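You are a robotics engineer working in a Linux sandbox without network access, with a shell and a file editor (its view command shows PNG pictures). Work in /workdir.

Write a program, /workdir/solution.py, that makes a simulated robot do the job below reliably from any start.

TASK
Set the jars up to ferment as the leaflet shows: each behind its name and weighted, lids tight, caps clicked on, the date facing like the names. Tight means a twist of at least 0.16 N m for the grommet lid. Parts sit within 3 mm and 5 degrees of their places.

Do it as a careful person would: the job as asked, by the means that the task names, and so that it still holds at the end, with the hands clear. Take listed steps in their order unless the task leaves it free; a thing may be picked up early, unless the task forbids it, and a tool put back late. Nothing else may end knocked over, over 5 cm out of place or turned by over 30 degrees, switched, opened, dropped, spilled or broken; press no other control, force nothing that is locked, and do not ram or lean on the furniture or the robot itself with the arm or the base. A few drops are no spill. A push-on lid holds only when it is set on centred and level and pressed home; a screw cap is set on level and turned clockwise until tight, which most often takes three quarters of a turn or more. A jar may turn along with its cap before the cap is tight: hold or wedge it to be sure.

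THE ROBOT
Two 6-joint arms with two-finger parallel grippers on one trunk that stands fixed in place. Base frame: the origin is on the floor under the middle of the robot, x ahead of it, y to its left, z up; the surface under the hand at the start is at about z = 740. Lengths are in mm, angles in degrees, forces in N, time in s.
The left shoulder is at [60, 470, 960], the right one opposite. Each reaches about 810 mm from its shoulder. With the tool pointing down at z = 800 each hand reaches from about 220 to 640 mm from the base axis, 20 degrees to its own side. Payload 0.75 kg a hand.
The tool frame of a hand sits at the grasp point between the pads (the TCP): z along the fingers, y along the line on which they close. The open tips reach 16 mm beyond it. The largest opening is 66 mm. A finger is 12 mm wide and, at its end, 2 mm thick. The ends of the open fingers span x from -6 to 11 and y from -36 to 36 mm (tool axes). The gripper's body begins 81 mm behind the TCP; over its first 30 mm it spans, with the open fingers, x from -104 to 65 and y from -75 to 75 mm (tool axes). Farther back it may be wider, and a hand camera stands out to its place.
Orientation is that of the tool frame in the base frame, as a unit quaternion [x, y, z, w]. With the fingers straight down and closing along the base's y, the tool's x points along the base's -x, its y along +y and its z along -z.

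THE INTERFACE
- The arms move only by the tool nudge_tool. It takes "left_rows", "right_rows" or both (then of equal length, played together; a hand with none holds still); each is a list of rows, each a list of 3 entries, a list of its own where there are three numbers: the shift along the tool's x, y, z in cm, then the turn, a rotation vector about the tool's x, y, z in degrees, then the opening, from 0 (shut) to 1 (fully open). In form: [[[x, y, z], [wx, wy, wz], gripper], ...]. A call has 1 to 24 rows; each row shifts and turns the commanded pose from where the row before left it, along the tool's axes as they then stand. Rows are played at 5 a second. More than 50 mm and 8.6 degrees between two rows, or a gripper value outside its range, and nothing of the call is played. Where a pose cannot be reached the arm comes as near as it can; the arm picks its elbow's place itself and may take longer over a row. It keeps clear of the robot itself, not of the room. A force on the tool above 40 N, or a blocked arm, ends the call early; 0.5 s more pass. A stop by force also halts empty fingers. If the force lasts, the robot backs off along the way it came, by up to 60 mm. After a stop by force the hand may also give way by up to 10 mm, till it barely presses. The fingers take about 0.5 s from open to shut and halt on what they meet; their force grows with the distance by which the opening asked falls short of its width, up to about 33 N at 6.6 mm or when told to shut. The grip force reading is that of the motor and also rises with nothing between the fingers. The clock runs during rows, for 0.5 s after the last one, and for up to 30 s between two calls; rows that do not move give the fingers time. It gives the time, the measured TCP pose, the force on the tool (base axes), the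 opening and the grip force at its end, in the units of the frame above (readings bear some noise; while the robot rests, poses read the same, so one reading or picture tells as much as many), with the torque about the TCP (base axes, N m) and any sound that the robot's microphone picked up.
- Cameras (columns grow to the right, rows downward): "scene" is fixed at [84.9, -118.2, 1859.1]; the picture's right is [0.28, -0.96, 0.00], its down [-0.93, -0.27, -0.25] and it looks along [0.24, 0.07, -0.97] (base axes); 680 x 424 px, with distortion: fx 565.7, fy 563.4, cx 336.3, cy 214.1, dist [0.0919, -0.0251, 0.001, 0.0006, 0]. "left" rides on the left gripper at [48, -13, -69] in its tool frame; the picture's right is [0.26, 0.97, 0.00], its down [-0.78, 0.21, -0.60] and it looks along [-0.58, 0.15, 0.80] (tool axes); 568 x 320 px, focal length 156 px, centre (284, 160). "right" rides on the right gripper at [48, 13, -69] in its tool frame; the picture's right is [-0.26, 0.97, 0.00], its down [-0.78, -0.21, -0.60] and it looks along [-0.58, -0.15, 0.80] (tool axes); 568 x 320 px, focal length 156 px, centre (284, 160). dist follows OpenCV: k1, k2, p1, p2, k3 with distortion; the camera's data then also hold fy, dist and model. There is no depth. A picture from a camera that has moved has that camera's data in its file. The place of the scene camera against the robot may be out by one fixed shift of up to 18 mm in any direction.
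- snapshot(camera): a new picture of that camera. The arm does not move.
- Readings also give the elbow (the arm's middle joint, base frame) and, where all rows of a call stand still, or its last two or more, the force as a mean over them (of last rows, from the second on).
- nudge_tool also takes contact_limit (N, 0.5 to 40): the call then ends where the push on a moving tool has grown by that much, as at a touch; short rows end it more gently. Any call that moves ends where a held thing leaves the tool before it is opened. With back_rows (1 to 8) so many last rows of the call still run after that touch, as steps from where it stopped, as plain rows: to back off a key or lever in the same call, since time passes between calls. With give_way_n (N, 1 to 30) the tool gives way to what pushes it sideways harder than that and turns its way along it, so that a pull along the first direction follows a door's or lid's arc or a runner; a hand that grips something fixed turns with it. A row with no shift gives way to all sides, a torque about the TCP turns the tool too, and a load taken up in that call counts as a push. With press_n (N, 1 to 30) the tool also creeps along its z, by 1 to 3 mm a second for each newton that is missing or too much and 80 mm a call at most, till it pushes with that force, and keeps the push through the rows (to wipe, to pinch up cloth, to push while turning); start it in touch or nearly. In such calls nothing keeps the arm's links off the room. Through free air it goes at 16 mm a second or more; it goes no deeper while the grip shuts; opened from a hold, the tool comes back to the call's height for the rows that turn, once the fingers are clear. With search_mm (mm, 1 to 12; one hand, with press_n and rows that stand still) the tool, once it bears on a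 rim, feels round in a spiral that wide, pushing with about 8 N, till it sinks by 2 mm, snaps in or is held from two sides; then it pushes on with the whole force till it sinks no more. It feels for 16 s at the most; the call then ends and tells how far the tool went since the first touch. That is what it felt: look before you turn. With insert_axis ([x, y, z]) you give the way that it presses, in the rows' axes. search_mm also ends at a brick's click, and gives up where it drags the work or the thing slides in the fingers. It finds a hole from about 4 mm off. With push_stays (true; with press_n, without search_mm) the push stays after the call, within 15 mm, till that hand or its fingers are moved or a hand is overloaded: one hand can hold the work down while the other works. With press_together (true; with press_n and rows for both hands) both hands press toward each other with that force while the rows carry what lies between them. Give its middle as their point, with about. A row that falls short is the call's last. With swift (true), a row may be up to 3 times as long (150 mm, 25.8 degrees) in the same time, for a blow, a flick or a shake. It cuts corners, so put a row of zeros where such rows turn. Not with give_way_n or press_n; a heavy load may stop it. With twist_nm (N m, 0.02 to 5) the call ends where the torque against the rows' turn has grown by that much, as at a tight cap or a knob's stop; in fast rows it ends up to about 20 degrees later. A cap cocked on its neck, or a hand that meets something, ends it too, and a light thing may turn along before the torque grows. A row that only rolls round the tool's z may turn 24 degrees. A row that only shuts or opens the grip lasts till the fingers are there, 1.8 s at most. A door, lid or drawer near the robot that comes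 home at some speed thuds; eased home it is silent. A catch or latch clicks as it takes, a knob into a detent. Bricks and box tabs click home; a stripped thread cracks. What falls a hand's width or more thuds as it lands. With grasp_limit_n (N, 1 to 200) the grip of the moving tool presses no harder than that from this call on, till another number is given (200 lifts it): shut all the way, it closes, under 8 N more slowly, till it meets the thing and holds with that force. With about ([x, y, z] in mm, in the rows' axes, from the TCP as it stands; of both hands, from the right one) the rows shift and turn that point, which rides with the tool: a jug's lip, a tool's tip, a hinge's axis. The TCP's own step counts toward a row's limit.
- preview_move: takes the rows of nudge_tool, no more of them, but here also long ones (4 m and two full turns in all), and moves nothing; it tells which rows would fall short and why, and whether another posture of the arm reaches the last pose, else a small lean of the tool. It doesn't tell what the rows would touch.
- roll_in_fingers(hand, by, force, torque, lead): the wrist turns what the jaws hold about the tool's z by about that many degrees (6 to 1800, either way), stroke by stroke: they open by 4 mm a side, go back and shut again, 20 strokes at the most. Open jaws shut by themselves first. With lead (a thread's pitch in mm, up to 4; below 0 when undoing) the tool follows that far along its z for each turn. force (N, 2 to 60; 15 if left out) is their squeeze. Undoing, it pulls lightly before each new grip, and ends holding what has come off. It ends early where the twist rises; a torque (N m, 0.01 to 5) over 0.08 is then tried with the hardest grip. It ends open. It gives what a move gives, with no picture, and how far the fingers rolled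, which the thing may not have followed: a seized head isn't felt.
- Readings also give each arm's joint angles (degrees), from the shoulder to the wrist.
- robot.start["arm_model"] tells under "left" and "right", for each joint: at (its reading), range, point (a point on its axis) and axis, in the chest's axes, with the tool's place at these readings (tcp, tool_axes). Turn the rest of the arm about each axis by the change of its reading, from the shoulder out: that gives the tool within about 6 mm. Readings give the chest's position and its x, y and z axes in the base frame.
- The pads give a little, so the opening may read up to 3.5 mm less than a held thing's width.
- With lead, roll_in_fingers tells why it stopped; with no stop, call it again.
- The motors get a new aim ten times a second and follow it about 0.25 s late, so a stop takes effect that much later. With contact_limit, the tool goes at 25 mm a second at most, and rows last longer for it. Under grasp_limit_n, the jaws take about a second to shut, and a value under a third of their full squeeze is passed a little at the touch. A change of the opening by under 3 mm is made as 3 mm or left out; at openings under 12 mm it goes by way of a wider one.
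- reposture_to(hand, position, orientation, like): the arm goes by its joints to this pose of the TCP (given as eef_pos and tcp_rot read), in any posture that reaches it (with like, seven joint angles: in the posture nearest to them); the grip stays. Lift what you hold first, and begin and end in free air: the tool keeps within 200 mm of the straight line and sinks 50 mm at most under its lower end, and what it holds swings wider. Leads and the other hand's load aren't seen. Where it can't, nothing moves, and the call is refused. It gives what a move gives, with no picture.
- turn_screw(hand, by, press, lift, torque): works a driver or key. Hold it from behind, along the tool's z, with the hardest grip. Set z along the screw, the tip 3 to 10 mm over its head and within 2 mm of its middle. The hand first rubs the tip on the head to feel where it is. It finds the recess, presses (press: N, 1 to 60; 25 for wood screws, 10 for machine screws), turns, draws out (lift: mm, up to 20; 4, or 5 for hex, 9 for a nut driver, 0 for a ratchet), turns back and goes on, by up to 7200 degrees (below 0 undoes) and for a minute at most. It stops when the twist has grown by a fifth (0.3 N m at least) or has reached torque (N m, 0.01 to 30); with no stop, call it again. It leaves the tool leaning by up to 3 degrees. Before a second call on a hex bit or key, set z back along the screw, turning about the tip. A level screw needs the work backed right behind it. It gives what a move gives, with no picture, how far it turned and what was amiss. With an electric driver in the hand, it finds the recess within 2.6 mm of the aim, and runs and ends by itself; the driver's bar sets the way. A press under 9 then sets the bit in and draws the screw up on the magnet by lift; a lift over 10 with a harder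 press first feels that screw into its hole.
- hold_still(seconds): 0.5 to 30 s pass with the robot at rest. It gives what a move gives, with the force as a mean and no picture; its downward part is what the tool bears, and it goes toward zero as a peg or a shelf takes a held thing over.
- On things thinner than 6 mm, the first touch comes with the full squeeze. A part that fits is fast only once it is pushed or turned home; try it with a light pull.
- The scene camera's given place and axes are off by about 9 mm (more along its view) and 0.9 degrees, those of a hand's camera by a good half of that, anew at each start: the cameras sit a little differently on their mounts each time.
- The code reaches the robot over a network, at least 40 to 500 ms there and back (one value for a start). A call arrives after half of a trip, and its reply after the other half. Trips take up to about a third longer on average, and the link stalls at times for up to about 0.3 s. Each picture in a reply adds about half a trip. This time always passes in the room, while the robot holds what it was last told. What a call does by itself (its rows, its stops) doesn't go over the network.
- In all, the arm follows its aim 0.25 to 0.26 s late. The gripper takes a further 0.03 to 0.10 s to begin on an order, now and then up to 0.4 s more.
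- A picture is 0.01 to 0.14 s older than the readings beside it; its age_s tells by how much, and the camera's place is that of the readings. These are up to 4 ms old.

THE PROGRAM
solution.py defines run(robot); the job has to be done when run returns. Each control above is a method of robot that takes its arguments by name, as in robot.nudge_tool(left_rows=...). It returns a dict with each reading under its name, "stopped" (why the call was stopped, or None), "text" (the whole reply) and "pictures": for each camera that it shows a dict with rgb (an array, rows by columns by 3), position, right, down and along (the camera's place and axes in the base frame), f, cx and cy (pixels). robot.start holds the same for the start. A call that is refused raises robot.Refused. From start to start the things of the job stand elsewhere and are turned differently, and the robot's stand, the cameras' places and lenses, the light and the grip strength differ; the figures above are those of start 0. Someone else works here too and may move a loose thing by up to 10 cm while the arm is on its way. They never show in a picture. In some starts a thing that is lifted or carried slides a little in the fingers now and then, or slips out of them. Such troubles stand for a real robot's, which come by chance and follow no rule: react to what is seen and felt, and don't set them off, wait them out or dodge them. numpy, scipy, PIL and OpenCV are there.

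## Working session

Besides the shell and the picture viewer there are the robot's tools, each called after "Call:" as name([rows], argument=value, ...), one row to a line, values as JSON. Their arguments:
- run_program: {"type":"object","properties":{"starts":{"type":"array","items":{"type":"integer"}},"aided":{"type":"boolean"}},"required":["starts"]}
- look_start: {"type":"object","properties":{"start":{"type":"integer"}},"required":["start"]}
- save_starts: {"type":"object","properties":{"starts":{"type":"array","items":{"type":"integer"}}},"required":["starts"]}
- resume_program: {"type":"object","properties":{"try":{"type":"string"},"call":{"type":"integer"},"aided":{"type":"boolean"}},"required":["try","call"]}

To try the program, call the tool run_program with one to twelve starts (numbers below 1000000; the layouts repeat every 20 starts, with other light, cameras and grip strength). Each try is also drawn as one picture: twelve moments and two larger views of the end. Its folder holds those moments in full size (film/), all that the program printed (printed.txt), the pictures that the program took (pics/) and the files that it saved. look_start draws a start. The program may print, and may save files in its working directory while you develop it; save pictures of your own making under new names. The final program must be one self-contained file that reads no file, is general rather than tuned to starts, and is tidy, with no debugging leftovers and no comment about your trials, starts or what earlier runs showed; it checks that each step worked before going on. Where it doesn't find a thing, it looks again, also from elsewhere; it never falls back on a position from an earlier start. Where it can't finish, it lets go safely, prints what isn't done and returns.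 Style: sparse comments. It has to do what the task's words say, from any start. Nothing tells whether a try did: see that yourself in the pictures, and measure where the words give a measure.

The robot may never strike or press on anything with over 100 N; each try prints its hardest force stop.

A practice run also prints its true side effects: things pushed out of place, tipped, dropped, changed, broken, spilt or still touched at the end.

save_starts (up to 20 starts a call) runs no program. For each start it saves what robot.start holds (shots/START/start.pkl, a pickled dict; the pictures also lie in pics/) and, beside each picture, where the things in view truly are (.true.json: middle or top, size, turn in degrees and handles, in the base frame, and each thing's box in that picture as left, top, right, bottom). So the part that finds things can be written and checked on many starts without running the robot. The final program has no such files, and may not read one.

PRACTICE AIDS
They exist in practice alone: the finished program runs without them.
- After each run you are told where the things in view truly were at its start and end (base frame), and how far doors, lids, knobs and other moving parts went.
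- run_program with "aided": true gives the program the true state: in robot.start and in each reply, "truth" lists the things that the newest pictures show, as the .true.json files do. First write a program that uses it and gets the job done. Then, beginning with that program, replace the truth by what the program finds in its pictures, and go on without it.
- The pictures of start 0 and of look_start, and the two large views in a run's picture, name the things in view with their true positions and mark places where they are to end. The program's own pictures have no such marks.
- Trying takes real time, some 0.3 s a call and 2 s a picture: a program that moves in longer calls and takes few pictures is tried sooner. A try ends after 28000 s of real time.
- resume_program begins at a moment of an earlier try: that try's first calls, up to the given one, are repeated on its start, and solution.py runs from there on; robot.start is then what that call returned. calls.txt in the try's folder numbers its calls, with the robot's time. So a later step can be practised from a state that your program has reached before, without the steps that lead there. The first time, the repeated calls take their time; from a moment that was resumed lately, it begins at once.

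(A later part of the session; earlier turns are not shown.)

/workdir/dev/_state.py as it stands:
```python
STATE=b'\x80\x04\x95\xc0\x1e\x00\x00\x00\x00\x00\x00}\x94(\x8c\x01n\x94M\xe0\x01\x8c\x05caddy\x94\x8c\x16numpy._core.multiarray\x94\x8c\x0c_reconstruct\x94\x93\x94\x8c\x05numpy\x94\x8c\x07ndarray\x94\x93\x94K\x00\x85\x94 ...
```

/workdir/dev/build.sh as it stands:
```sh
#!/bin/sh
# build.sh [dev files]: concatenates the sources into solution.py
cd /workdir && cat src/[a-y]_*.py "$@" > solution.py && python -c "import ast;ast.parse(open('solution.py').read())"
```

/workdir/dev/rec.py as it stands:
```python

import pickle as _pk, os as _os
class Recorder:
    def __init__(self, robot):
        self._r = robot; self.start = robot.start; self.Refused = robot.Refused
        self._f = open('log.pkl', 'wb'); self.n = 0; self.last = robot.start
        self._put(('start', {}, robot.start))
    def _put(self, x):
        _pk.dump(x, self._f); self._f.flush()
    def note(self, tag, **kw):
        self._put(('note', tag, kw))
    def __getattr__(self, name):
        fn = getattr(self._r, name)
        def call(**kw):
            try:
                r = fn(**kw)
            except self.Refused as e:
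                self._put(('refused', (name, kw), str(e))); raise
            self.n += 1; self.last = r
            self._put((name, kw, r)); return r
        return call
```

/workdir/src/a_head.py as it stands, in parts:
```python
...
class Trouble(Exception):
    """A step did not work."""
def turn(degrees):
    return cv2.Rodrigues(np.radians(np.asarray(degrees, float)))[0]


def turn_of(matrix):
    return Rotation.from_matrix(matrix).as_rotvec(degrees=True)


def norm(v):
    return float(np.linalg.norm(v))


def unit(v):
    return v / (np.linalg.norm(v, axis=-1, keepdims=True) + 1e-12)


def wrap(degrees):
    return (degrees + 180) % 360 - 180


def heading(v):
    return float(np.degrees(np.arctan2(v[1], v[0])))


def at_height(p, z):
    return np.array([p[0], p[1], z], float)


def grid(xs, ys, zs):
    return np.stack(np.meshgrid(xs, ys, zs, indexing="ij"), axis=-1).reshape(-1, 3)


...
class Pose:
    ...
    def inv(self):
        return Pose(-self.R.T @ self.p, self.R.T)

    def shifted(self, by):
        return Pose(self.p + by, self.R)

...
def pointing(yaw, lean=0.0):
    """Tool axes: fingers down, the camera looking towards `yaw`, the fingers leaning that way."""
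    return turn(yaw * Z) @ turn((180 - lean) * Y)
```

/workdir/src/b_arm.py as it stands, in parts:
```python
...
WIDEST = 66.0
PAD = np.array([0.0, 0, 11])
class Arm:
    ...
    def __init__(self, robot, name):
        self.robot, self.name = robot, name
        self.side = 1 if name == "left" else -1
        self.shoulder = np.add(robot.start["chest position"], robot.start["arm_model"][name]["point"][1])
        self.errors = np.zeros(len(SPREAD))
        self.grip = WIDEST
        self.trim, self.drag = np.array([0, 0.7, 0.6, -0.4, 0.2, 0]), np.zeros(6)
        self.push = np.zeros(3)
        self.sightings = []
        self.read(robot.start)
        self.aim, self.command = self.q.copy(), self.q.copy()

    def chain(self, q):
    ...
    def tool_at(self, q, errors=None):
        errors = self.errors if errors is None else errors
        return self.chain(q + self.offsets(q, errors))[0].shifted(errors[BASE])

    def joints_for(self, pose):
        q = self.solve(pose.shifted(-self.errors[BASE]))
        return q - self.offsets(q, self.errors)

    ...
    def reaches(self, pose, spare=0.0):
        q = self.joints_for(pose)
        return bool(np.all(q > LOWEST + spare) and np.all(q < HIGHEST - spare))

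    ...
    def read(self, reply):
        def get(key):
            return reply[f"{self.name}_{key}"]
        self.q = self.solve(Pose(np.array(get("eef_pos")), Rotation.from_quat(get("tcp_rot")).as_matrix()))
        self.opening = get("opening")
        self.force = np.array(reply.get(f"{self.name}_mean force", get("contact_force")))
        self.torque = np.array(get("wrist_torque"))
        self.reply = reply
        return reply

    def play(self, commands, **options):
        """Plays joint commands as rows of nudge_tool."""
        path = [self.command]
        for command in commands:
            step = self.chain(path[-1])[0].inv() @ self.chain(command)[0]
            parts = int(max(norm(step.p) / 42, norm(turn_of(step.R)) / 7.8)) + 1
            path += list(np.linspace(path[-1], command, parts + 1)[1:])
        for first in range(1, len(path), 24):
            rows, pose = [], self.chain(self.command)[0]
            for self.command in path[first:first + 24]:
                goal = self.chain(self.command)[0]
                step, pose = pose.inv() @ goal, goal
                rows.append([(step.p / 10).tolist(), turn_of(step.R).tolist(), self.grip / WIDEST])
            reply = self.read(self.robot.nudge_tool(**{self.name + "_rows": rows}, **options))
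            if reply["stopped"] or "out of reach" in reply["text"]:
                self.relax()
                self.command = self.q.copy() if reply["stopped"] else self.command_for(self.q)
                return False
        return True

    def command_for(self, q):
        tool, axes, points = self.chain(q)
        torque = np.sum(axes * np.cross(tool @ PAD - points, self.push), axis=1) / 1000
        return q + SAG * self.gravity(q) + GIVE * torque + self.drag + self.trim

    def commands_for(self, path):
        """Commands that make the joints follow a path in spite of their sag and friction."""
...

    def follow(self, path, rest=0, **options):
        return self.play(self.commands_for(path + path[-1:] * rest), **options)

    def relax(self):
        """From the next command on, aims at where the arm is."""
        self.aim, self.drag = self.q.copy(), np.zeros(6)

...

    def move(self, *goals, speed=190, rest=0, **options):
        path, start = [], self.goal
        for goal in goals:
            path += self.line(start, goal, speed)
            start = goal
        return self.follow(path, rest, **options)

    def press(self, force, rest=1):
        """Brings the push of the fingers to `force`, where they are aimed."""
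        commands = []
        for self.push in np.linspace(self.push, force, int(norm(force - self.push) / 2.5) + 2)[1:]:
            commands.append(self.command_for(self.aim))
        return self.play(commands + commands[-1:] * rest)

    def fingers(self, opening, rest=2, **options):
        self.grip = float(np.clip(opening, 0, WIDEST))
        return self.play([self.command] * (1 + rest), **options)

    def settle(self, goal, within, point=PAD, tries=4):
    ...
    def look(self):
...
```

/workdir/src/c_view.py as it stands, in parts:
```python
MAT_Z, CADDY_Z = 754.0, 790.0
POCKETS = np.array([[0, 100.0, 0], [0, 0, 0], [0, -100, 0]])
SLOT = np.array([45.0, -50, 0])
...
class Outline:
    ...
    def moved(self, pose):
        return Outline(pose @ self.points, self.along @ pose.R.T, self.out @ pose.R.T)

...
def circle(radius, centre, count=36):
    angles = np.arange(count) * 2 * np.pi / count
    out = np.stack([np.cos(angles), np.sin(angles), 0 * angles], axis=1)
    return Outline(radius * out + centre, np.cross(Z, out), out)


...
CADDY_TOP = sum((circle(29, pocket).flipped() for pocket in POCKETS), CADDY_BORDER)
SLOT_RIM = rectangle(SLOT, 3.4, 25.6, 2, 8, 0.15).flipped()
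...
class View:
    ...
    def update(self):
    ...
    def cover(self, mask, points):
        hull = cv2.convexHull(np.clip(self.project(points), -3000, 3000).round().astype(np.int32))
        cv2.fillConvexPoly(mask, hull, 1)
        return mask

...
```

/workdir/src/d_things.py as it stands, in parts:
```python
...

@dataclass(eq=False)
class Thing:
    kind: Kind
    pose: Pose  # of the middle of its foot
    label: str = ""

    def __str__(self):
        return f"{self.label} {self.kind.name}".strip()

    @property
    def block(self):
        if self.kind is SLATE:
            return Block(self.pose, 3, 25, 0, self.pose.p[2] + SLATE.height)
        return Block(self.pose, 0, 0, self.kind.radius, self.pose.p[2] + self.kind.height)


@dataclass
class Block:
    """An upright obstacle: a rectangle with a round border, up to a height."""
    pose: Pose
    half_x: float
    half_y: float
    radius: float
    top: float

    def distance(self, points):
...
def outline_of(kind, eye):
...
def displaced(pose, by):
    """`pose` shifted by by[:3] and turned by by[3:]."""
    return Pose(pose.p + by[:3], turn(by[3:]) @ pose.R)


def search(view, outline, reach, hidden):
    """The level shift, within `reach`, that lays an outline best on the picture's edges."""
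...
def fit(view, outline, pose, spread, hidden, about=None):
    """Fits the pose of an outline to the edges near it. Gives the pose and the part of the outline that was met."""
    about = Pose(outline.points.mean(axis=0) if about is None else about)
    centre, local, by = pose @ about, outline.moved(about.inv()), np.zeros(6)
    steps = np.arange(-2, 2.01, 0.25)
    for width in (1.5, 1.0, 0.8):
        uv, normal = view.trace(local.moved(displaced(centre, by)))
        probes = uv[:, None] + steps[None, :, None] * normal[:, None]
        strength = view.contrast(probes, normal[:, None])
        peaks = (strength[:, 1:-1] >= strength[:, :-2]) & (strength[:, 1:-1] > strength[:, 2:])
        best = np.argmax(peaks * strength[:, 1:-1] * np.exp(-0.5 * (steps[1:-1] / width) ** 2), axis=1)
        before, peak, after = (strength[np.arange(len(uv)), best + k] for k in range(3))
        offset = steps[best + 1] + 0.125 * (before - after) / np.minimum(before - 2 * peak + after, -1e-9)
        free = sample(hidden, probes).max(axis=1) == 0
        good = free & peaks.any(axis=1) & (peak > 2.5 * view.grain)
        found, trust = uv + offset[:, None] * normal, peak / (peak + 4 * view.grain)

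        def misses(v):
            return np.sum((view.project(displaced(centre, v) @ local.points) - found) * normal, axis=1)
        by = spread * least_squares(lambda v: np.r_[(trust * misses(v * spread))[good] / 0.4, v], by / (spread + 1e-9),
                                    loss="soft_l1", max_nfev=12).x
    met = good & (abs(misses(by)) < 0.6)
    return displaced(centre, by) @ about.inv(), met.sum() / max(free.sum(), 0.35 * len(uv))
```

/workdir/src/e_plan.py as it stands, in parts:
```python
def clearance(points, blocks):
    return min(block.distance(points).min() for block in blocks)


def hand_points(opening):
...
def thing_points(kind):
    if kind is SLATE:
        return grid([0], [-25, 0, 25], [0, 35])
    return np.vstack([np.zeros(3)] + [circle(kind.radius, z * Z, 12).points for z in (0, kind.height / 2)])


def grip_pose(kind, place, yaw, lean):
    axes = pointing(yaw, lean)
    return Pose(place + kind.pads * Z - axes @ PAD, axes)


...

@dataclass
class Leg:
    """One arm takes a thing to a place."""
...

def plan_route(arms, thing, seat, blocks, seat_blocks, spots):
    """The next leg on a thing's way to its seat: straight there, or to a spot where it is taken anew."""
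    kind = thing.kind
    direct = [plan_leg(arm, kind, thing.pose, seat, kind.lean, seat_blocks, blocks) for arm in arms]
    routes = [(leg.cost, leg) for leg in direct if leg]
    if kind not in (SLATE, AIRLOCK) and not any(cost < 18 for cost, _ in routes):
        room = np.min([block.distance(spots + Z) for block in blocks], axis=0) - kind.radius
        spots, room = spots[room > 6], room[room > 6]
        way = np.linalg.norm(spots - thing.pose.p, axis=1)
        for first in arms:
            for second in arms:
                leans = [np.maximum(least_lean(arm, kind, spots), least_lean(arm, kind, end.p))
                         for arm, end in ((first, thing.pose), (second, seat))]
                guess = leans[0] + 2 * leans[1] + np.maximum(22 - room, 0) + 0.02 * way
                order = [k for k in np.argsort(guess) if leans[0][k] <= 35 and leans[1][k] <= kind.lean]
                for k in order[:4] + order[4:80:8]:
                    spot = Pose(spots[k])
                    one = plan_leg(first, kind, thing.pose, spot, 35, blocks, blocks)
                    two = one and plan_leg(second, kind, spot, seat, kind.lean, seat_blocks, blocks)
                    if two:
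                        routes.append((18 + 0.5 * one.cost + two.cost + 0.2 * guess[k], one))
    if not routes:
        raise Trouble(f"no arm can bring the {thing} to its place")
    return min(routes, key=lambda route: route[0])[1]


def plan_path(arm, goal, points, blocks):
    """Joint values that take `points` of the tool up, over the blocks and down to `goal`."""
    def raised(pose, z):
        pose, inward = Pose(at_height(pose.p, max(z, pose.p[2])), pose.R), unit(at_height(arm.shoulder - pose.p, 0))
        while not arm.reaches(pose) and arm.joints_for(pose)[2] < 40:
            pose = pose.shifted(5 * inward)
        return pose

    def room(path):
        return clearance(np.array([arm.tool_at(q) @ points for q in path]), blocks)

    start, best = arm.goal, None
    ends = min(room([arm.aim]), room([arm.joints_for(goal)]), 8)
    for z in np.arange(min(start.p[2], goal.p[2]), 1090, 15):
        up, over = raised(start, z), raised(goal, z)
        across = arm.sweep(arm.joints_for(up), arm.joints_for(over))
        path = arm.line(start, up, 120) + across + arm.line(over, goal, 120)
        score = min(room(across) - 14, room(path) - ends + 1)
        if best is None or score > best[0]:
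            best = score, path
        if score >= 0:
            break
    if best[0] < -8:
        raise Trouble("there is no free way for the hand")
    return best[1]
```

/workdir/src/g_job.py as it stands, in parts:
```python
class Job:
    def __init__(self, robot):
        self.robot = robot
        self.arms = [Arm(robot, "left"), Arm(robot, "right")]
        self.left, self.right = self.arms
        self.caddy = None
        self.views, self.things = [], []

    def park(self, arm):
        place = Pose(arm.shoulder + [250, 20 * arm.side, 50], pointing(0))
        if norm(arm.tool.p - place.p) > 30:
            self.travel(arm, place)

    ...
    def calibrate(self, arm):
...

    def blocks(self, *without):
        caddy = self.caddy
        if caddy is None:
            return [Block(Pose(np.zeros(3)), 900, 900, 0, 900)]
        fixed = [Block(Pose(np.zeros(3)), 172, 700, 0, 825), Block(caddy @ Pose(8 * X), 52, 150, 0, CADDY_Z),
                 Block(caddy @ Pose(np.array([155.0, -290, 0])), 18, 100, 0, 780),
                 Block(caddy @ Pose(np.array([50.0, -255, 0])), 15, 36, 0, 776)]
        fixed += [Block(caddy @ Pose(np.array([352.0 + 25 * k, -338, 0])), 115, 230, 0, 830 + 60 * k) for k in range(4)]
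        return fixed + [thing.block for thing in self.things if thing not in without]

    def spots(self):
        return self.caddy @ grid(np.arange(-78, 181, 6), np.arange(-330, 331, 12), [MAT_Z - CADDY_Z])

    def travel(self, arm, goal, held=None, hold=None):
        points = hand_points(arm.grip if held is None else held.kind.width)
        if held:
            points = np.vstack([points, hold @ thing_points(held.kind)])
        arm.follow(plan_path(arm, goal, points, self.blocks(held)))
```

```bash
cd /workdir; cut -c1-330 runs/018_start0/printed.txt | head -78
```

```text
airlock right lean 30 to [297. 151. 865.]
  miss [-0.3 -0.4  0.5] open 30.6 33.3
  sight lid [296.6 150.  852. ] 0.87 true [297.0, 151.0, 866.0]
   0 1 10  [-0.1] (-1.4,0.2,-3.9|1) tilt 1
   1 1 12  [-0.0] (-1.0,0.5,-4.6|0) tilt 0
   2 3 12  [-0.2] (2.5,-2.0,1.3|7) (2.3,-2.0,0.9|7) (-1.8,0.0,-7.7|1) tilt 1
   3 1 7  [0.2] (-2.7,-0.6,-9.1|0) tilt 3
   4 4 26  [0.1] (1.7,-0.3,1.1|9) (0.8,-0.5,1.1|4) (1.9,-0.7,1.1|8) [0.3] (-1.9,0.2,-3.9|0) tilt 2
    seat est [  1.3   1.5 -12.8] true [296.0, 151.0, 899.0] 1 under [295.0, 151.0, 866.0] 0 F [1.1 3.5 7.8]  
    eased est [  1.1   1.5 -12.7] true [296.0, 151.0, 899.0] 1 under [295.0, 151.0, 866.0] 0 F [-0.1  1.7  2.8]  
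  563 left airlock est [295.7 151.7 866.7] true (array([296., 151., 865.]), -29.0, 0) open 52.5 F [-1.9 -0.2 -1.4]
airlock right lean 5 to [296.  51. 865.]
  miss [0.  0.7 1.8] open 30.7 33.1
  sight lid [296.5  49.4 852. ] 0.76 true [296.0, 50.0, 866.0]
   0 3 24  [0.9] (1.2,1.4,0.6|8) (1.0,1.1,0.6|6) (-0.5,0.7,-2.0|1) tilt 2
   1 2 11  [0.1] (0.2,0.1,0.4|-0) (-1.8,0.7,-5.1|1) tilt 1
   2 1 10  [0.4] (-1.8,1.2,-7.7|2) tilt 1
   3 2 14  [-0.4] (0.8,-0.5,0.5|8) (-1.6,0.4,-4.7|-2) tilt 1
   4 2 17  [-0.3] (0.9,-0.2,0.5|5) (-1.2,0.3,-9.9|1) tilt 1
    seat est [  0.    0.7 -13.1] true [296.0, 50.0, 898.0] 1 under [297.0, 51.0, 866.0] 0 F [1.5 2.7 9.1]  
    eased est [ -2.    0.8 -12.9] true [295.0, 49.0, 899.0] 0 under [296.0, 49.0, 866.0] 1 F [-1.8 -3.8 -1. ]  
  645 left airlock est [295.8  49.7 866.4] true (array([297.,  50., 865.]), -55.0, 0) open 51.8 F [-3.3 -5.8 -1.3]
airlock right lean 0 to [298. -50. 865.]
  miss [0.5 0.4 0.3] open 30.6 32.9
  sight lid [298.1 -50.7 852. ] 0.96 true [298.0, -50.0, 866.0]
   0 1 10  [0.1] (-3.1,0.1,-7.0|-0) tilt 0
   1 1 6  [0.3] (-0.8,0.8,-5.9|0) tilt 1
   2 1 6  [0.1] (-1.6,-0.1,-3.8|1) tilt 1
   3 1 16  [0.0] (-2.9,0.2,-7.0|0) tilt 0
   4 1 7  [-0.3] (-1.1,0.0,-3.0|1) tilt 1
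    seat est [ -0.2   0.4 -13.4] true [298.0, -50.0, 898.0] 0 under [298.0, -50.0, 866.0] 0 F [ 0.8  2.7 10.6]  
    eased est [ -0.4   0.4 -13.3] true [298.0, -50.0, 898.0] 0 under [298.0, -50.0, 866.0] 0 F [0.3 2.7 4.3]  
  705 left airlock est [297.7 -50.7 866.1] true (array([298., -50., 865.]), -80.0, 0) open 52.5 F [-0.2 -0.1 -2.1]
== state at 705 None
cap right lean 0 to [297.7 -50.7 925.1]
  miss [0.8 0.9 1.1] open 37.0 33.3
  sight airlock [297.7 -50.2 866.1] 0.79 true [298.0, -50.0, 898.0]
   0 2 9  [0.2] (0.8,-0.4,-1.4|7) (-0.1,0.0,-5.6|1) tilt 0
   1 11 71  [0.3] s(0.3,-1.0,-0.7) (0.3,-0.3,-1.3|3) s(1.3,-1.2,-2.0) (1.3,-0.5,-1.5|4) s(0.4,0.6,-0.3) (0.8,-0.4,-1.2|4) [0.0] s(-1.5,-0.3,-2.0) (-1.0,0.0,-1.2|4) s(-2.9,-0.2,-2.3) (-1.2,0.0,-1.1|5) s(-1.6,0.1,-1.6) (-2.5,1.1,-1.2|4) [0.4] s(-0.5,-0.5,-2.1) (-0.8,-0.1,-1.3|1) s(-1.8,-1.0,-2.4) (-0.1,-0.1,-1.2|2) s(-2.5,-0.4,-2.
   2 1 7  [-0.4] (-0.0,0.7,-3.1|6) tilt 8
   3 2 16  [-0.1] s(-3.3,-0.6,-2.7) (-1.6,-1.0,-2.0|1) s(-2.0,-1.2,-3.2) (-0.6,-1.3,-3.7|2) tilt 12
   4 1 7  [0.3] (-0.9,0.3,-2.5|2) tilt 3
   5 14 94  [0.1] s(-1.1,0.3,-2.3) (-0.2,0.4,-1.2|4) s(0.0,0.9,-2.0) (-0.1,0.1,-1.3|5) s(0.3,0.5,-2.4) (-0.8,0.3,-1.4|4) [-0.3] s(-1.3,0.3,-2.3) (-0.8,0.2,-1.5|3) s(-2.1,0.4,-2.4) (-1.0,0.0,-1.4|3) s(-1.8,0.3,-2.2) (-0.9,0.2,-1.4|2) [-0.4] s(-1.2,-0.2,-2.4) (-0.6,0.3,-1.6|4) s(-0.0,0.2,-2.3) (0.8,0.4,-1.5|3) s(-0.4,-0.0,-2.6) (-
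   6 7 35  [0.3] (0.0,0.7,-1.6|8) (-0.8,0.5,-1.6|4) (-0.6,0.5,-1.7|4) [0.4] (0.1,0.4,-1.9|7) (0.9,-0.9,-2.0|9) (0.2,-0.4,-1.9|4) [0.3] (1.0,-1.2,-2.5|5) tilt 2
    seat est [ 2.9 -2.3 -2.7] true [300.0, -49.0, 936.0] 2 under [299.0, -49.0, 899.0] 4 F [ 1.6  1.3 12. ]  
    10 est [ 1.  -3.5 -4.9] true [301.0, -51.0, 935.0] 8 under [300.0, -50.0, 899.0] 4 F [ 1.7  0.  16. ]  
    14 est [ -1.    0.2 -11.4] true [297.0, -51.0, 930.0] 2 under [297.0, -51.0, 898.0] 2 F [ 1.1  1.4 15.6]  snap
    eased est [ -0.2   0.5 -11.1] true [297.0, -50.0, 930.0] 2 under [297.0, -50.0, 899.0] 2 F [1.2 1.9 6. ]  
  926 left cap est [297.1 -51.  920.7] true (array([298., -50., 924.]), -21.0, 0) open 55.7 F [-0.5 -0.8 -2.8]
cap right lean 5 to [295.8  49.7 925.4]
  miss [-0.4  0.4  0.2] open 37.0 32.8
  sight airlock [296.1  50.2 866.4] 0.83 true [297.0, 50.0, 898.0]
   0 14 61  [0.0] (0.2,0.9,-1.3|3) (0.5,0.7,0.7|1) (-1.1,0.2,-1.0|-0) [0.4] (-0.0,0.9,-1.2|5) (0.2,0.9,-0.7|2) (0.5,0.3,-1.5|5) [-0.4] (0.3,-0.3,-1.4|4) (0.6,-0.4,1.5|2) (-0.7,-0.1,-1.3|1) [-0.0] (-2.4,0.9,-1.5|-0) (-1.6,1.2,-1.2|0) (-2.3,1.5,1.1|-1) [-0.1] (-0.8,-0.4,-1.5|1) (-1.6,-0.3,-1.4|1) tilt 1
   1 3 29  [-1.6] s(-1.3,-0.6,-3.2) (0.1,-0.4,-1.5|1) s(-0.2,1.8,-2.2) (-0.4,-0.3,-1.5|2) s(1.0,-0.8,-4.8) (-0.4,-0.9,-6.3|-1) tilt 4
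   2 3 12  [-0.2] (-1.1,-0.3,-1.6|3) (-0.4,-0.3,0.5|1) (-1.0,-0.1,-2.2|2) tilt 4
   3 1 19  [-0.6] s(-0.9,-0.3,-3.6) (-1.0,0.0,-2.3|2) tilt 5
   4 1 17  [-0.5] (-0.0,-0.5,-3.5|-1) tilt 4
   5 1 11  [-0.2] s(0.3,-2.2,-2.9) (-2.9,-2.0,-6.7|-2) tilt 6
   6 1 6  [-0.0] (-0.0,-0.3,-3.2|4) tilt 7
    seat est [-0.6 -0.1 -6.5] true [295.0, 49.0, 932.0] 7 under [296.0, 50.0, 899.0] 2 F [1.2 3.6 1. ]  
    10 est [-3.7  0.3 -7.9] true [294.0, 46.0, 931.0] 6 under [295.0, 49.0, 899.0] 5 F [ 1.2  3.8 12.2]  
    14 est [-4.5  0.  -8. ] true [294.0, 45.0, 931.0] 6 under [295.0, 48.0, 899.0] 5 F [ 1.1  5.  15.8]  
    18 est [-4.6 -0.  -8.3] true [294.0, 45.0, 931.0] 6 under [295.0, 48.0, 899.0] 5 F [ 1.2  4.2 18.9]  
    22 est [-6.6  0.2 -9. ] true [293.0, 44.0, 930.0] 6 under [294.0, 46.0, 899.0] 6 F [-0.5 -2.7 20.2]  snap
    eased est [-8.6 -0.1 -8.5] true [292.0, 42.0, 931.0] 7 under [294.0, 45.0, 900.0] 7 F [-0.6 -3.2 -0.1]  
  1080 left cap est [293.2  44.2 923.5] true (array([297.,  50., 924.]), -121.0, 0) open 55.8 F [-0.5 -2.4 -2. ]
cap right lean 15 to [444.  32. 754.]
  miss [ 0.4 -0.4  0.7] open 36.8 33.1
cap left lean 0 to [295.7 151.7 925.7]
  miss [ 0.5 -0.5 -1. ] open 36.5 33.1
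  sight airlock [296.3 151.5 866.7] 0.62 true [296.0, 151.0, 898.0]
   0 4 24  [0.0] (0.6,0.4,-1.7|9) (0.1,-0.4,-1.6|9) (-0.0,-0.4,-1.8|6) [-0.1] (-0.9,-0.3,-4.4|1) tilt 1
   1 5 40  [-0.1] s(-1.3,-0.5,-3.0) (0.7,-1.2,-1.7|3) s(-1.7,-1.7,-2.9) (0.7,-1.4,-1.7|3) s(0.1,-0.9,-1.6) (0.3,-1.6,-1.9|3) [-0.3] s(-1.0,-0.5,-3.9) (-1.2,-1.0,-1.7|2) s(0.5,-2.4,-0.8) (-2.3,-1.7,-6.5|-1) tilt 3
   2 1 12  [-0.4] (-0.7,-0.4,-4.7|1) tilt 3
   3 6 40  [-0.3] s(-0.9,-0.3,-2.9) (0.9,-0.5,-1.2|4) s(-1.2,-1.1,-2.0) (0.8,-0.1,-1.2|3) s(0.5,-1.6,-2.9) (0.3,-0.6,-1.2|2) [-0.1] s(-0.9,-0.3,-2.6) (-0.3,-1.0,-1.1|2) s(-1.6,-2.9,-2.2) (2.1,-1.2,-1.3|2) s(0.9,-1.8,-2.1) (-2.1,-1.3,-5.1|-0) tilt 9
   4 1 7  [0.3] (-0.6,0.1,-4.2|1) tilt 9
   5 5 31  [-0.2] s(-0.2,-0.2,-1.9) (0.8,0.2,-1.6|4) s(-0.5,0.7,-1.1) (0.2,1.4,-1.5|2) s(-0.9,0.4,-1.1) (0.0,1.5,-1.4|3) [0.4] s(-2.5,0.0,-2.6) (-0.1,0.6,-1.2|2) s(0.0,-0.3,-2.0) (-1.8,0.2,-4.9|-1) tilt 3
   6 1 9  [-0.1] (0.5,-1.1,-2.1|7) tilt 2
```

```bash
cd /workdir
python - <<'E'
s=open('src/b_arm.py').read()
s=s.replace('''                self.relax()
                self.command = self.q.copy() if reply["stopped"] else self.command_for(self.q)
                return False
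        return True
''','''                self.push = np.zeros(3)
                self.relax()
                self.command = self.q.copy() if reply["stopped"] else self.command_for(self.q)
                raise Trouble(reply["stopped"] or f"the {self.name} arm cannot get there")
''')
s=s.replace('''            reply = self.read(self.robot.nudge_tool(**{self.name + "_rows": rows}, **options))
''','''            reply = self.read(self.robot.nudge_tool(**{self.name + "_rows": rows}))
''')
s=s.replace('def play(self, commands, **options):','def play(self, commands):')
s=s.replace('''    def follow(self, path, rest=0, **options):
        return self.play(self.commands_for(path + path[-1:] * rest), **options)
''','''    def follow(self, path, rest=0):
        self.play(self.commands_for(path + path[-1:] * rest))
''')
s=s.replace('speed=190, rest=0, **options):','speed=190, rest=0):').replace('        return self.follow(path, rest, **options)','        self.follow(path, rest)')
s=s.replace('        return self.play(commands + commands[-1:] * rest)','        self.play(commands + commands[-1:] * rest)')
s=s.replace('''    def fingers(self, opening, rest=2, **options):
        self.grip = float(np.clip(opening, 0, WIDEST))
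        return self.play([self.command] * (1 + rest), **options)
''','''    def fingers(self, opening):
        self.grip = opening
        self.play([self.command] * 3)
''')
s=s.replace('''        self.reply = reply
''','''        self.snaps += "snap" in reply.get("text", "")
        self.reply = reply
''').replace('        self.sightings = []\n','        self.sightings, self.snaps = [], 0\n')
open('src/b_arm.py','w').write(s)

s=open('src/d_things.py').read()
a=s.index('@dataclass\nclass Kind'); b=s.index('@dataclass(eq=False)')
s=s[:a]+'''@dataclass(eq=False)
class Kind:
    name: str
    radius: float
    height: float
    width: float  # the fingers' opening when they hold it
    gap: float  # their opening round it
    pads: float  # the height at which they take it
    lift: float  # frees it from its stand
    lean: float  # the most that the hand leans to fit it
    seat: float  # the height of its foot when it is set in
    depth: float  # how far it has gone in by then
    weight: float = 0.0


SLATE = Kind("slate", 25, 70, 5, 30, 52, 38, 30, 764, 26, 0.4)
JAR = Kind("jar", 28, 100, 55, 66, 68, 48, 20, 764, 26, 2.5)
WEIGHT = Kind("weight", 19, 22, 12, 21, 17, 34, 15, 840, 24, 0.3)
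LID = Kind("lid", 28, 27, 54, 66, 9, 34, 0, 858.3, 5.7)
AIRLOCK = Kind("airlock", 16, 66, 30.5, 50, 46, 36, 50, 864.8, 14.5)
CAP = Kind("cap", 19, 12, 37, 56, 8, 24, 15, 924.8, 6)
TIGHT_Z, PITCH = 851.8, 4.0


'''+s[b:]
s=s.replace('''    """`pose` shifted by by[:3] and turned by by[3:]."""
    return Pose(pose.p + by[:3], turn(by[3:]) @ pose.R)''','''    """`pose` shifted by by[:3] and turned by by[3:], in its own axes."""
    return pose @ Pose(by[:3], turn(by[3:]))''')
s=s.replace('    steps = np.arange(-2, 2.01, 0.25)\n    for width','    steps, spread = np.arange(-2, 2.01, 0.25), np.array(spread, float)\n    for width')
open('src/d_things.py','w').write(s)

s=open('src/e_plan.py').read()
s=s.replace('def plan_route(arms, thing, seat, blocks, seat_blocks, spots):','def plan_route(arms, thing, seat, blocks, seat_blocks, spots):')
s=s.replace('''def plan_path(arm, goal, points, blocks):
    """Joint values that take `points` of the tool up, over the blocks and down to `goal`."""''','''def plan_path(arm, goal, points, blocks, floor):
    """Joint values that take `points` of the tool up, over the blocks and down to `goal`; far ways over `floor`."""''')
s=s.replace('''    def room(path):
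        return clearance(np.array([arm.tool_at(q) @ points for q in path]), blocks)
''','''    def room(path, floor=0):
        swept = np.array([arm.tool_at(q) @ points for q in path])
        return min(clearance(swept, blocks), swept[..., 2].min() - floor)
''')
s=s.replace('score = min(room(across) - 14, room(path) - ends + 1)','score = min(room(across, floor if norm((goal.p - start.p)[:2]) > 70 else 0) - 14, room(path) - ends + 1)')
open('src/e_plan.py','w').write(s)
E
cat > src/f_load.py <<'E'


@dataclass
class Load:
    """A thing between the fingers."""
    arm: Arm
    thing: Thing
    hold: Pose  # in the tool's frame

    @property
    def pose(self):
        return self.arm.tool @ self.hold

    @property
    def held(self):
        return abs(self.arm.opening - self.thing.kind.width) < 4

    def tool_for(self, pose):
        return pose @ self.hold.inv()

    def move(self, *poses, **options):
        self.arm.move(*map(self.tool_for, poses), **options)

    def settle(self, pose, within, tries):
        self.arm.settle(self.tool_for(pose), within, self.hold.p, tries)

    def bear(self, force, aside=np.zeros(3)):
        """Presses the thing down with that force; 0 just carries it."""
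        self.arm.press((self.thing.kind.weight * (force <= 0) - force) * Z + aside)

    def sight(self, view):
        """Measures how the thing sits in the fingers. Gives the parts of the picture that are hidden."""
        kind, pose = self.thing.kind, view.tool @ self.hold
        outline = outline_of(kind, pose.inv() @ view.camera.p)
        pose, met = fit(view, outline, pose, [1.5, 0.7, 1, 0.7, 2, 0.5], view.hidden, kind.pads * Z)
        if met > 0.4:
            self.hold = view.tool.inv() @ pose
        self.met = met
        return view.cover(view.hidden.copy(), view.tool @ self.hold @ bulk(kind))

    def peck(self, rim):
        """Comes down lightly on the rim of a seat. True if the thing went in."""
        self.move(rim.shifted(6 * Z), speed=40)
        self.move(rim.shifted(-2 * Z), speed=18)
        for force in (1.5, 3, 4.5):
            self.bear(force)
            if self.pose.p[2] < rim.p[2] - 3.3:
                return True
            if self.arm.force[2] > 4.5:
                break
        self.arm.push = self.thing.kind.weight * Z
        return False

    def lower(self, seat):
        """Goes down till the thing stands. True if that is at the seat."""
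        self.arm.push = np.zeros(3)
        self.move(seat.shifted(-Z), speed=30)
        for force in (2, 4, 7, 10):
            self.bear(force)
            if self.pose.p[2] < seat.p[2] + 2.5 and (force > 2 or self.arm.force[2] > 3):
                return True
        return False

    def steer(self, seat, force, aside=np.zeros(3)):
        """Presses down, and makes up for the hand's drift to the side."""
        drift = at_height(self.pose.p - seat.p, 0)
        self.arm.aim = self.arm.joints_for(self.arm.goal.shifted(-0.6 * drift))
        self.bear(force, aside)
E
cat >> src/d_things.py <<'E'


def bulk(kind):
    if kind is SLATE:
        return grid([-4, 4], [-26, 26], [-1, 71])
    levels = {LID: (0, 17), WEIGHT: (0, 9), AIRLOCK: (22, 67)}.get(kind, (0, kind.height))
    return np.vstack([circle(kind.radius + 1.5, z * Z).points for z in levels] + [circle(6, 0 * Z).points])


def sight(view, outline, pose, reach, hidden, yaw=0.0):
    """The pose of a standing thing that is known to within `reach`, and how much of its outline was met."""
    pose = pose.shifted(search(view, outline.moved(pose), reach, hidden))
    found, met = fit(view, outline, pose, [3, 3, 0.7, 0, 0, yaw], hidden)
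    return Pose(at_height(found.p, pose.p[2]), found.R), met
E
python - <<'E'
s=open('/workdir/src/g_job.py').read()
a=s.index('    def blocks(self')
s=s[:a]+'''    def blocks(self, *without):
        if self.caddy is None:
            return [Block(Pose(np.zeros(3)), 900, 900, 0, 900)]
        caddy = Block(self.caddy @ Pose(8 * X), 52, 150, 0, CADDY_Z)
        return [caddy] + self.fixtures + [thing.block for thing in self.things if thing not in without]

    def note_fixtures(self):
        """The robot's platform, the leaning leaflet, and the stands of the airlocks and the slate."""
        self.board = self.caddy
        self.fixtures = [Block(Pose(np.zeros(3)), 172, 700, 0, 825)]
        self.fixtures += [Block(self.board @ Pose(np.array([352.0 + 25 * k, -338, 0])), 115, 230, 0, 830 + 60 * k)
                          for k in range(4)]
        self.fixtures += [Block(Pose(thing.pose.p, self.board.R), 18, 36, 0, 778)
                          for thing in self.things if thing.kind in (SLATE, AIRLOCK)]

    def spots(self):
        return self.board @ grid(np.arange(-78, 181, 6), np.arange(-330, 331, 12), [MAT_Z - CADDY_Z])

    def loose(self, kind=None):
        placed = sum(self.stacks, [])
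        return [thing for thing in self.things if thing not in placed and kind in (None, thing.kind)]

    def travel(self, arm, goal):
        load = self.load if self.load and self.load.arm is arm else None
        points = hand_points(arm.opening if load else max(arm.grip, arm.opening))
        if load:
            points = np.vstack([points, load.hold @ thing_points(load.thing.kind)])
        others = [thing for thing in self.loose() if not load or thing is not load.thing]
        floor = max((thing.block.top for thing in others), default=0)
        arm.follow(plan_path(arm, goal, points, self.blocks(load and load.thing), floor))

    def base(self, kind, place):
        """The thing that the next one is set on, if it isn't the caddy."""
        stack = self.stacks[place]
        return None if kind in (SLATE, JAR) else stack[0] if kind in (WEIGHT, LID) else stack[-1]

    def seat(self, kind, place):
        base = self.base(kind, place)
        return Pose(at_height(base.pose.p if base else self.caddy @ PLACES[place], kind.seat), self.caddy.R)

    def locate(self, view, thing, reach, hidden=None):
        outline = outline_of(thing.kind, thing.pose.inv() @ view.camera.p)
        hidden = view.hidden if hidden is None else hidden
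        pose, met = sight(view, outline, thing.pose, reach, hidden, 3.0 * (thing.kind is SLATE))
        if met > 0.45:
            thing.pose = pose
        self.met = met
        return met > 0.45

    def locate_caddy(self, view, place, hidden):
        outline = CADDY_TOP + SLOT_RIM
        outline = outline[np.linalg.norm(outline.points - PLACES[place], axis=1) < 85]
        for thing in sum(self.stacks, []):
            view.cover(hidden, thing.pose @ bulk(thing.kind)[bulk(thing.kind)[:, 2] >= 0])
        pose, met = sight(view, outline, self.caddy, 4, hidden, 0.7)
        if met > 0.45:
            self.caddy = pose
        self.met = met
        return met > 0.45

    def grasp(self, arm, thing, yaw, lean):
        """Looks at the thing from close by and shuts the fingers on it."""
        kind, expected = thing.kind, thing.pose.p
        self.park(self.arms[arm is self.left])
        arm.grip = kind.gap
        hover = grip_pose(kind, expected, yaw, lean).shifted(kind.lift * Z)
        self.travel(arm, hover)
        arm.settle(hover, 3, tries=2)
        if not self.locate(arm.look(), thing, 8) or norm(thing.pose.p - expected) > 7:
            raise Missing(thing)
        if kind is SLATE:
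            yaw += wrap(2 * (thing.pose.yaw + 90 - yaw)) / 2
        grip = grip_pose(kind, thing.pose.p, yaw, lean)
        arm.settle(grip.shifted((kind.lift - 6) * Z), 1.2)
        for _ in range(4):
            arm.move(grip, speed=50)
            miss = (arm.tool @ PAD - grip @ PAD) @ turn(yaw * Z)
            if np.all(abs(miss) < [2.2, 2.5, 1.8]):
                break
            arm.trim += np.clip(0.6 * (arm.aim - arm.q), -1, 1)
            arm.move(grip.shifted(8 * Z), speed=50)
        else:
            raise Trouble(f"the fingers did not get round the {thing}")
        hold = arm.tool.inv() @ Pose(thing.pose.p, turn(arm.tool.yaw * Z) if kind is not SLATE else thing.pose.R)
        hold.p[1] = 0
        arm.fingers(0)
        self.load = Load(arm, thing, hold)
        if not self.load.held:
            raise Trouble(f"the fingers missed the {thing}")
        return self.load

    def let_go(self):
        """Opens the fingers on the standing thing, draws back and sees where it is."""
        load, arm, thing = self.load, self.load.arm, self.load.thing
        arm.drag[:] = 0
        load.bear(1)
        thing.pose = Pose(at_height(load.pose.p, thing.pose.p[2]), turn(load.pose.yaw * Z))
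        arm.fingers(thing.kind.gap)
        arm.push, self.load = np.zeros(3), None
        arm.move(arm.goal.shifted(thing.kind.lift * Z), speed=60, rest=1)
        if not self.locate(arm.look(), thing, 6):
            raise Missing(thing)

    def set_down(self, place):
        load = self.load
        self.travel(load.arm, load.tool_for(place.shifted(25 * Z)))
        load.settle(place.shifted(25 * Z), 3, 2)
        load.sight(load.arm.look())
        if not load.lower(place):
            raise Trouble(f"the {load.thing} cannot be set down")
        load.thing.pose = place
        self.let_go()

    def aim_at(self, place, axes):
        """Holds the load beside its seat and measures both in one picture."""
        load, arm, kind = self.load, self.load.arm, self.load.thing.kind
        base, seat = self.base(kind, place), Pose(self.seat(kind, place).p, axes)
        tool = load.tool_for(seat.shifted((kind.depth + 20) * Z))
        for aside in (1, -1, 0):
            beside = tool.shifted(aside * arm.side * (2 * kind.radius + 8) * tool.R[:, 1] * (kind is not SLATE))
            points = np.vstack([hand_points(kind.width), load.hold @ thing_points(kind)])
            if aside and not (arm.reaches(beside, 2) and clearance(beside @ points, self.blocks(load.thing)) > 8):
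                continue
            self.travel(arm, beside)
            arm.settle(beside, 4, tries=1)
            view = arm.look()
            hidden = load.sight(view)
            if self.locate(view, base, 5, hidden) if base else self.locate_caddy(view, place, hidden):
                return Pose(self.seat(kind, place).p, self.caddy.R if kind is SLATE else axes)
        raise Trouble(f"the seat of the {load.thing} is not in sight")

    def insert(self, place, axes):
        """Sets the load into its seat, feeling for the way in."""
        load, kind = self.load, self.load.thing.kind
        for attempt in range(12):
            seat = self.aim_at(place, axes)
            spread = min(0.25 * attempt, 1.6) * turn(137.5 * attempt * Z)[:, 0]
            rim = seat.shifted(kind.depth * Z + spread)
            load.move(rim.shifted(16 * Z), rim.shifted(10 * Z), speed=70)
            load.settle(rim.shifted(10 * Z), 0.5, 6)
            if any(load.peck(rim) for _ in range(3)) and load.lower(seat):
                load.thing.pose = seat
                return seat
            load.arm.push = kind.weight * Z
            load.move(rim.shifted(16 * Z), speed=40)
        raise Trouble(f"the {load.thing} did not go into its seat")

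    def centre(self, seat):
        """Sets the weight down anew till it lies in the middle."""
        load = self.load
        for _ in range(8):
            miss = at_height(load.pose.p - seat.p, 0)
            if norm(miss) < 0.9:
                break
            goal = Pose(at_height((load.arm.goal @ load.hold).p - 0.6 * miss, seat.p[2]), seat.R)
            load.arm.push = np.zeros(3)
            load.move(goal.shifted(7 * Z), speed=40)
            load.lower(goal)

    def screw(self, place, seat):
        """Turns the lid down, pressing the jar against its pocket so that it can't turn along."""
        lid, arm = self.load.thing, self.load.arm
        inward, yaw = unit(at_height(arm.shoulder - seat.p, 0)), seat.yaw
        free, tight = [], 0
        for down, aside in ((4, 0), (8, 6), (11, 7.5), (14, 9)):
            load = self.load or self.grasp(arm, lid, yaw, 0)
            seat = Pose(lid.pose.p, turn(yaw * Z))
            load.move(seat, speed=30)
            load.bear(down, aside * inward)
            turned = 0
            while turned < 2 * SWING and tight < 2:
                turned = min(turned + (80 if not aside else 10 if tight else 32), 2 * SWING)
                z = max(seat.p[2] - PITCH * turned / 360, TIGHT_Z)
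                load.move(Pose(at_height(seat.p, z), turn((yaw - turned) * Z)), rest=bool(aside))
                twist = arm.torque[2]
                self.twists.append((down, turned, twist, load.pose.p - seat.p))
                if not aside:
                    free.append(twist)
                tight = tight + 1 if twist > min(np.median(free), 0.12) + 0.18 else 0
            lid.pose = Pose(at_height(seat.p, TIGHT_Z if tight else z))
            load.move(Pose(lid.pose.p, turn((yaw - turned + 1.5 * bool(tight)) * Z)))
            height = load.pose.p[2]
            self.let_go()
            if tight >= 2 and abs(height - TIGHT_Z) < 2.5:
                return
        raise Trouble("the lid did not get tight")

    def click(self, seat):
        load, arm = self.load, self.load.arm
        before = arm.snaps
        for force in range(6, 29, 3):
            load.steer(seat, force)
            if arm.snaps > before:
                break
        for force in np.arange(force - 6, 1, -6):
            load.steer(seat, force)
        load.steer(seat, 1)
        self.let_go()
        if arm.snaps == before:
            raise Trouble("the cap did not click")

    def fit_in(self, kind, place, label=""):
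        """Brings a thing of that kind to its place and fixes it there."""
        thing = None
        for _ in range(10):
            try:
                seat = self.seat(kind, place)
                choice = [thing] if thing else [thing for thing in self.loose(kind) if thing.label == label]
                thing = min(choice, key=lambda thing: norm(thing.pose.p - seat.p))
                leg = plan_route(self.arms, thing, seat, self.blocks(thing), self.blocks(thing, *self.stacks[place]),
                                 self.spots())
                self.leg = leg
                load = self.grasp(leg.arm, thing, leg.take_yaw, leg.lean)
                load.arm.push = kind.weight * Z
                load.arm.move(load.arm.goal.shifted(kind.lift * Z), speed=60)
                if leg.place is not seat:
                    self.set_down(Pose(leg.place.p, turn(leg.put_yaw * Z)))
                    continue
                yaw = heading(seat.p - leg.arm.shoulder) + SWING if kind is LID else leg.put_yaw
                seat = self.insert(place, seat.R if kind is SLATE else turn(yaw * Z))
                if kind is WEIGHT:
                    self.centre(seat)
                if kind is LID:
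                    self.screw(place, seat)
                elif kind is CAP:
                    self.click(seat)
                else:
                    self.let_go()
                self.stacks[place].append(thing)
                return
            except Missing as missing:
                self.seek(missing.thing)
        raise Trouble(f"the {kind.name} did not get to its place")

    def work(self):
        self.survey()
        for kind, place, label in STEPS:
            self.fit_in(kind, place, label)
        for arm in self.arms:
            self.park(arm)
'''
s=s.replace('''        self.views, self.things = [], []
''','''        self.views, self.things, self.fixtures = [], [], []
        self.stacks = [[] for _ in PLACES]
        self.load = None
        self.twists = []
''')
s='''

PLACES = np.vstack([POCKETS, SLOT])
NAMES = ("chili", "green", "carrot")  # from left to right
STEPS = ([(SLATE, 3, "")] + [(JAR, k, NAMES[k]) for k in (2, 1, 0)]
         + [(kind, k, "") for kind in (WEIGHT, LID) for k in (2, 1, 0)]
         + [(kind, k, "") for kind in (AIRLOCK, CAP) for k in (0, 1, 2)])
SWING = 160  # degrees that the wrist turns to either side


class Missing(Trouble):
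    def __init__(self, thing):
        super().__init__(f"the {thing} is not where it should be")
        self.thing = thing


'''+s
open('/workdir/src/g_job.py','w').write(s)
E
cat > dev/y1.py <<'E'


import time as _time, traceback as _tb
KINDS={'jar':JAR,'weight':WEIGHT,'lid':LID,'airlock':AIRLOCK,'cap':CAP,'slate':SLATE}
_log=open('log.txt','w')
def log(*a): print(*a,file=_log,flush=True)
def foot(t): return np.array(t['centre'])-KINDS[t['name'].split()[-1]].height/2*Z
class Dev(Job):
    def truth(self,kind,near,label=None):
        T=[t for t in self.robot.last.get('truth',[]) if t['name'].endswith(kind.name) and (not label or label in t['name'])]
        return min(T,key=lambda t:norm(foot(t)-near),default=None)
    def vs(self,thing,p):
        t=self.truth(thing.kind,p,thing.label)
        return f"est-true {p-foot(t)} tilt {t.get('tilt')}" if t else ''
    def note(self,view,tag,thing,prior,hold=None):
        self.robot.note('view',name=tag,kind=thing.kind.name,label=thing.label,c=prior.p,R=prior.R,arm=view.arm.name,errors=view.arm.errors.copy(),q=view.q,opening=view.opening,hold=hold and (hold.p,hold.R),load=self.load and (self.load.thing.kind.name,self.load.hold.p,self.load.hold.R))
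    def locate(self,view,thing,reach,hidden=None):
        prior=thing.pose; ok=super().locate(view,thing,reach,hidden); self.note(view,'locate',thing,prior)
        log(f'   {self.robot.n} locate {thing} {self.met:.2f} moved',thing.pose.p-prior.p,self.vs(thing,thing.pose.p)); return ok
    def locate_caddy(self,view,place,hidden):
        prior=self.caddy; ok=super().locate_caddy(view,place,hidden); log(f'   {self.robot.n} caddy {self.met:.2f}',self.caddy.p,round(self.caddy.yaw,1)); return ok
    def grasp(self,arm,thing,yaw,lean):
        log(f'  {self.robot.n} t={self.robot.last.get("clock")} grasp {thing} {arm.name} lean {lean} at',thing.pose.p,'to',self.leg.place.p,'trim',arm.trim)
        load=super().grasp(arm,thing,yaw,lean); log('   hold',load.hold.p,'open',arm.opening); return load
    def insert(self,place,axes):
        seat=super().insert(place,axes); log(f'   {self.robot.n} seated',self.load.pose.p-seat.p,'F',self.load.arm.force,self.vs(self.load.thing,self.load.pose.p)); return seat
    def screw(self,place,seat):
        self.twists=[]
        try: super().screw(place,seat)
        finally: log('   twists',' '.join(f'{d}/{a}:{t:.2f}/{p[2]:.0f}' for d,a,t,p in self.twists))
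    def let_go(self):
        log('   let go at',self.load.pose.p-self.load.thing.pose.p,'F',self.load.arm.force); super().let_go()
    def fit_in(self,kind,place,label=''):
        log(f'== {self.robot.n} {kind.name} {place}'); self.save(); super().fit_in(kind,place,label)
    def save(self):
        self.robot.note('state',n=self.robot.n,job={k:v for k,v in self.__dict__.items() if 0},caddy=(self.caddy.p,self.caddy.R),board=(self.board.p,self.board.R),fixtures=[(b.pose.p,b.pose.R,b.half_x,b.half_y,b.radius,b.top) for b in self.fixtures],
            things=[(t.kind.name,t.pose.p,t.pose.R,t.label) for t in self.things],stacks=[[self.things.index(t) for t in s] for s in self.stacks],arms=[{k:v for k,v in a.__dict__.items() if k not in('robot','reply')} for a in self.arms])
    def restore(self):
        S=_pk.loads(STATE); self.caddy=Pose(*S['caddy']); self.board=Pose(*S['board']); self.fixtures=[Block(Pose(*b[:2]),*b[2:]) for b in S['fixtures']]
        self.things=[Thing(KINDS[k],Pose(p,R),l) for k,p,R,l in S['things']]; self.stacks=[[self.things[k] for k in s] for s in S['stacks']]
        for a,d in zip(self.arms,S['arms']): a.__dict__.update(d)
        self.robot.n=S['n']; del STEPS[:sum(map(len,self.stacks))]
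_sight,_peck,_steer=Load.sight,Load.peck,Load.steer
def sight_(self,view):
    old=self.hold; r=_sight(self,view); d=old.inv()@self.hold; JOB.note(view,'held',self.thing,view.tool@old,old)
    log(f'   {JOB.robot.n} held {self.met:.2f} shift',d.p,'turn',turn_of(d.R),JOB.vs(self.thing,self.pose@[0,0,self.thing.kind.height/2]-self.thing.kind.height/2*Z),'est tilt',round(self.pose.tilt,1)); return r
def peck_(self,rim):
    r=_peck(self,rim); out=unit(at_height(rim.p-self.arm.shoulder,0)); e=self.pose.p-rim.p; log('    peck',r,np.array([e@out,e@np.cross(Z,out),e[2]]),'F',self.arm.force[2],'push',self.arm.push[2]); return r
def steer_(self,seat,force,aside=np.zeros(3)):
    _steer(self,seat,force,aside); log('    press',force,self.pose.p-seat.p,self.arm.force,self.arm.snaps)
Load.sight,Load.peck,Load.steer=sight_,peck_,steer_
def run(robot):
    global JOB
    np.set_printoptions(precision=1,suppress=True,linewidth=200); t0=_time.time()
    JOB=job=Use(Recorder(robot))
    if 'STATE' in globals(): job.restore(); job.survey=lambda:None
    try: job.work(); log('DONE')
    except Exception as e: log(_tb.format_exc()[-900:]); print('FAILED',repr(e)[:150])
    log('real',round(_time.time()-t0),'calls',job.robot.n)
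E
cat > dev/y2.py <<'E'
class Use(Dev):
    def survey(self):
        robot=self.robot; seen={}
        for arm,other in ((self.left,self.right),(self.right,self.left)):
            self.park(other); self.calibrate(arm)
            if not self.fixtures: self.note_fixtures()
            for x,y,yaw in ((40,130,-10),(30,260,0),(90,330,-35)):
                for back in range(0,300,15):
                    p=self.caddy@[x,arm.side*y-50*(arm.side<0),0]; p[2]=1000; p+=back*unit(at_height(arm.shoulder-p,0)); g=Pose(p,pointing(arm.side*yaw,0))
                    if arm.reaches(g,6): break
                arm.move(g,rest=1); v=arm.look(); self.views.append(v)
                for t in robot.last['truth']:
                    k=KINDS.get(t['name'].split()[-1])
                    if k: seen[tuple(t['centre'])]=Thing(k,Pose(foot(t),turn((t['yaw']+90)*(k is SLATE)*Z)),t['name'].split()[-2] if k is JAR else '')
        robot.note('survey',views=[(v.arm.name,v.q,v.opening,v.rgb.astype(np.uint8),v.lens) for v in self.views],errors={a.name:a.errors for a in self.arms},caddy=self.caddy_values,things=[(t.kind.name,t.pose.p,t.label) for t in seen.values()])
        self.things=list(seen.values()); self.note_fixtures(); log(len(self.things),'things')
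    def seek(self,thing):
        T=[t for c in ('scene','left','right') for t in self.robot.snapshot(camera=c)['truth'] if t['name'].endswith(thing.kind.name) and thing.label in t['name']]
        T=[t for t in T if all(norm(foot(t)-o.pose.p)>15 for o in self.things if o is not thing and o.kind is thing.kind)]
        t=min(T,key=lambda t:norm(foot(t)-thing.pose.p)); log('  SEEK',thing,thing.pose.p,'->',foot(t),t['yaw'],t.get('tilt')); thing.pose=Pose(foot(t),turn((t['yaw']+90)*(thing.kind is SLATE)*Z))
E
dev/build.sh dev/rec.py dev/y1.py dev/y2.py
```

```text
(no output)
```

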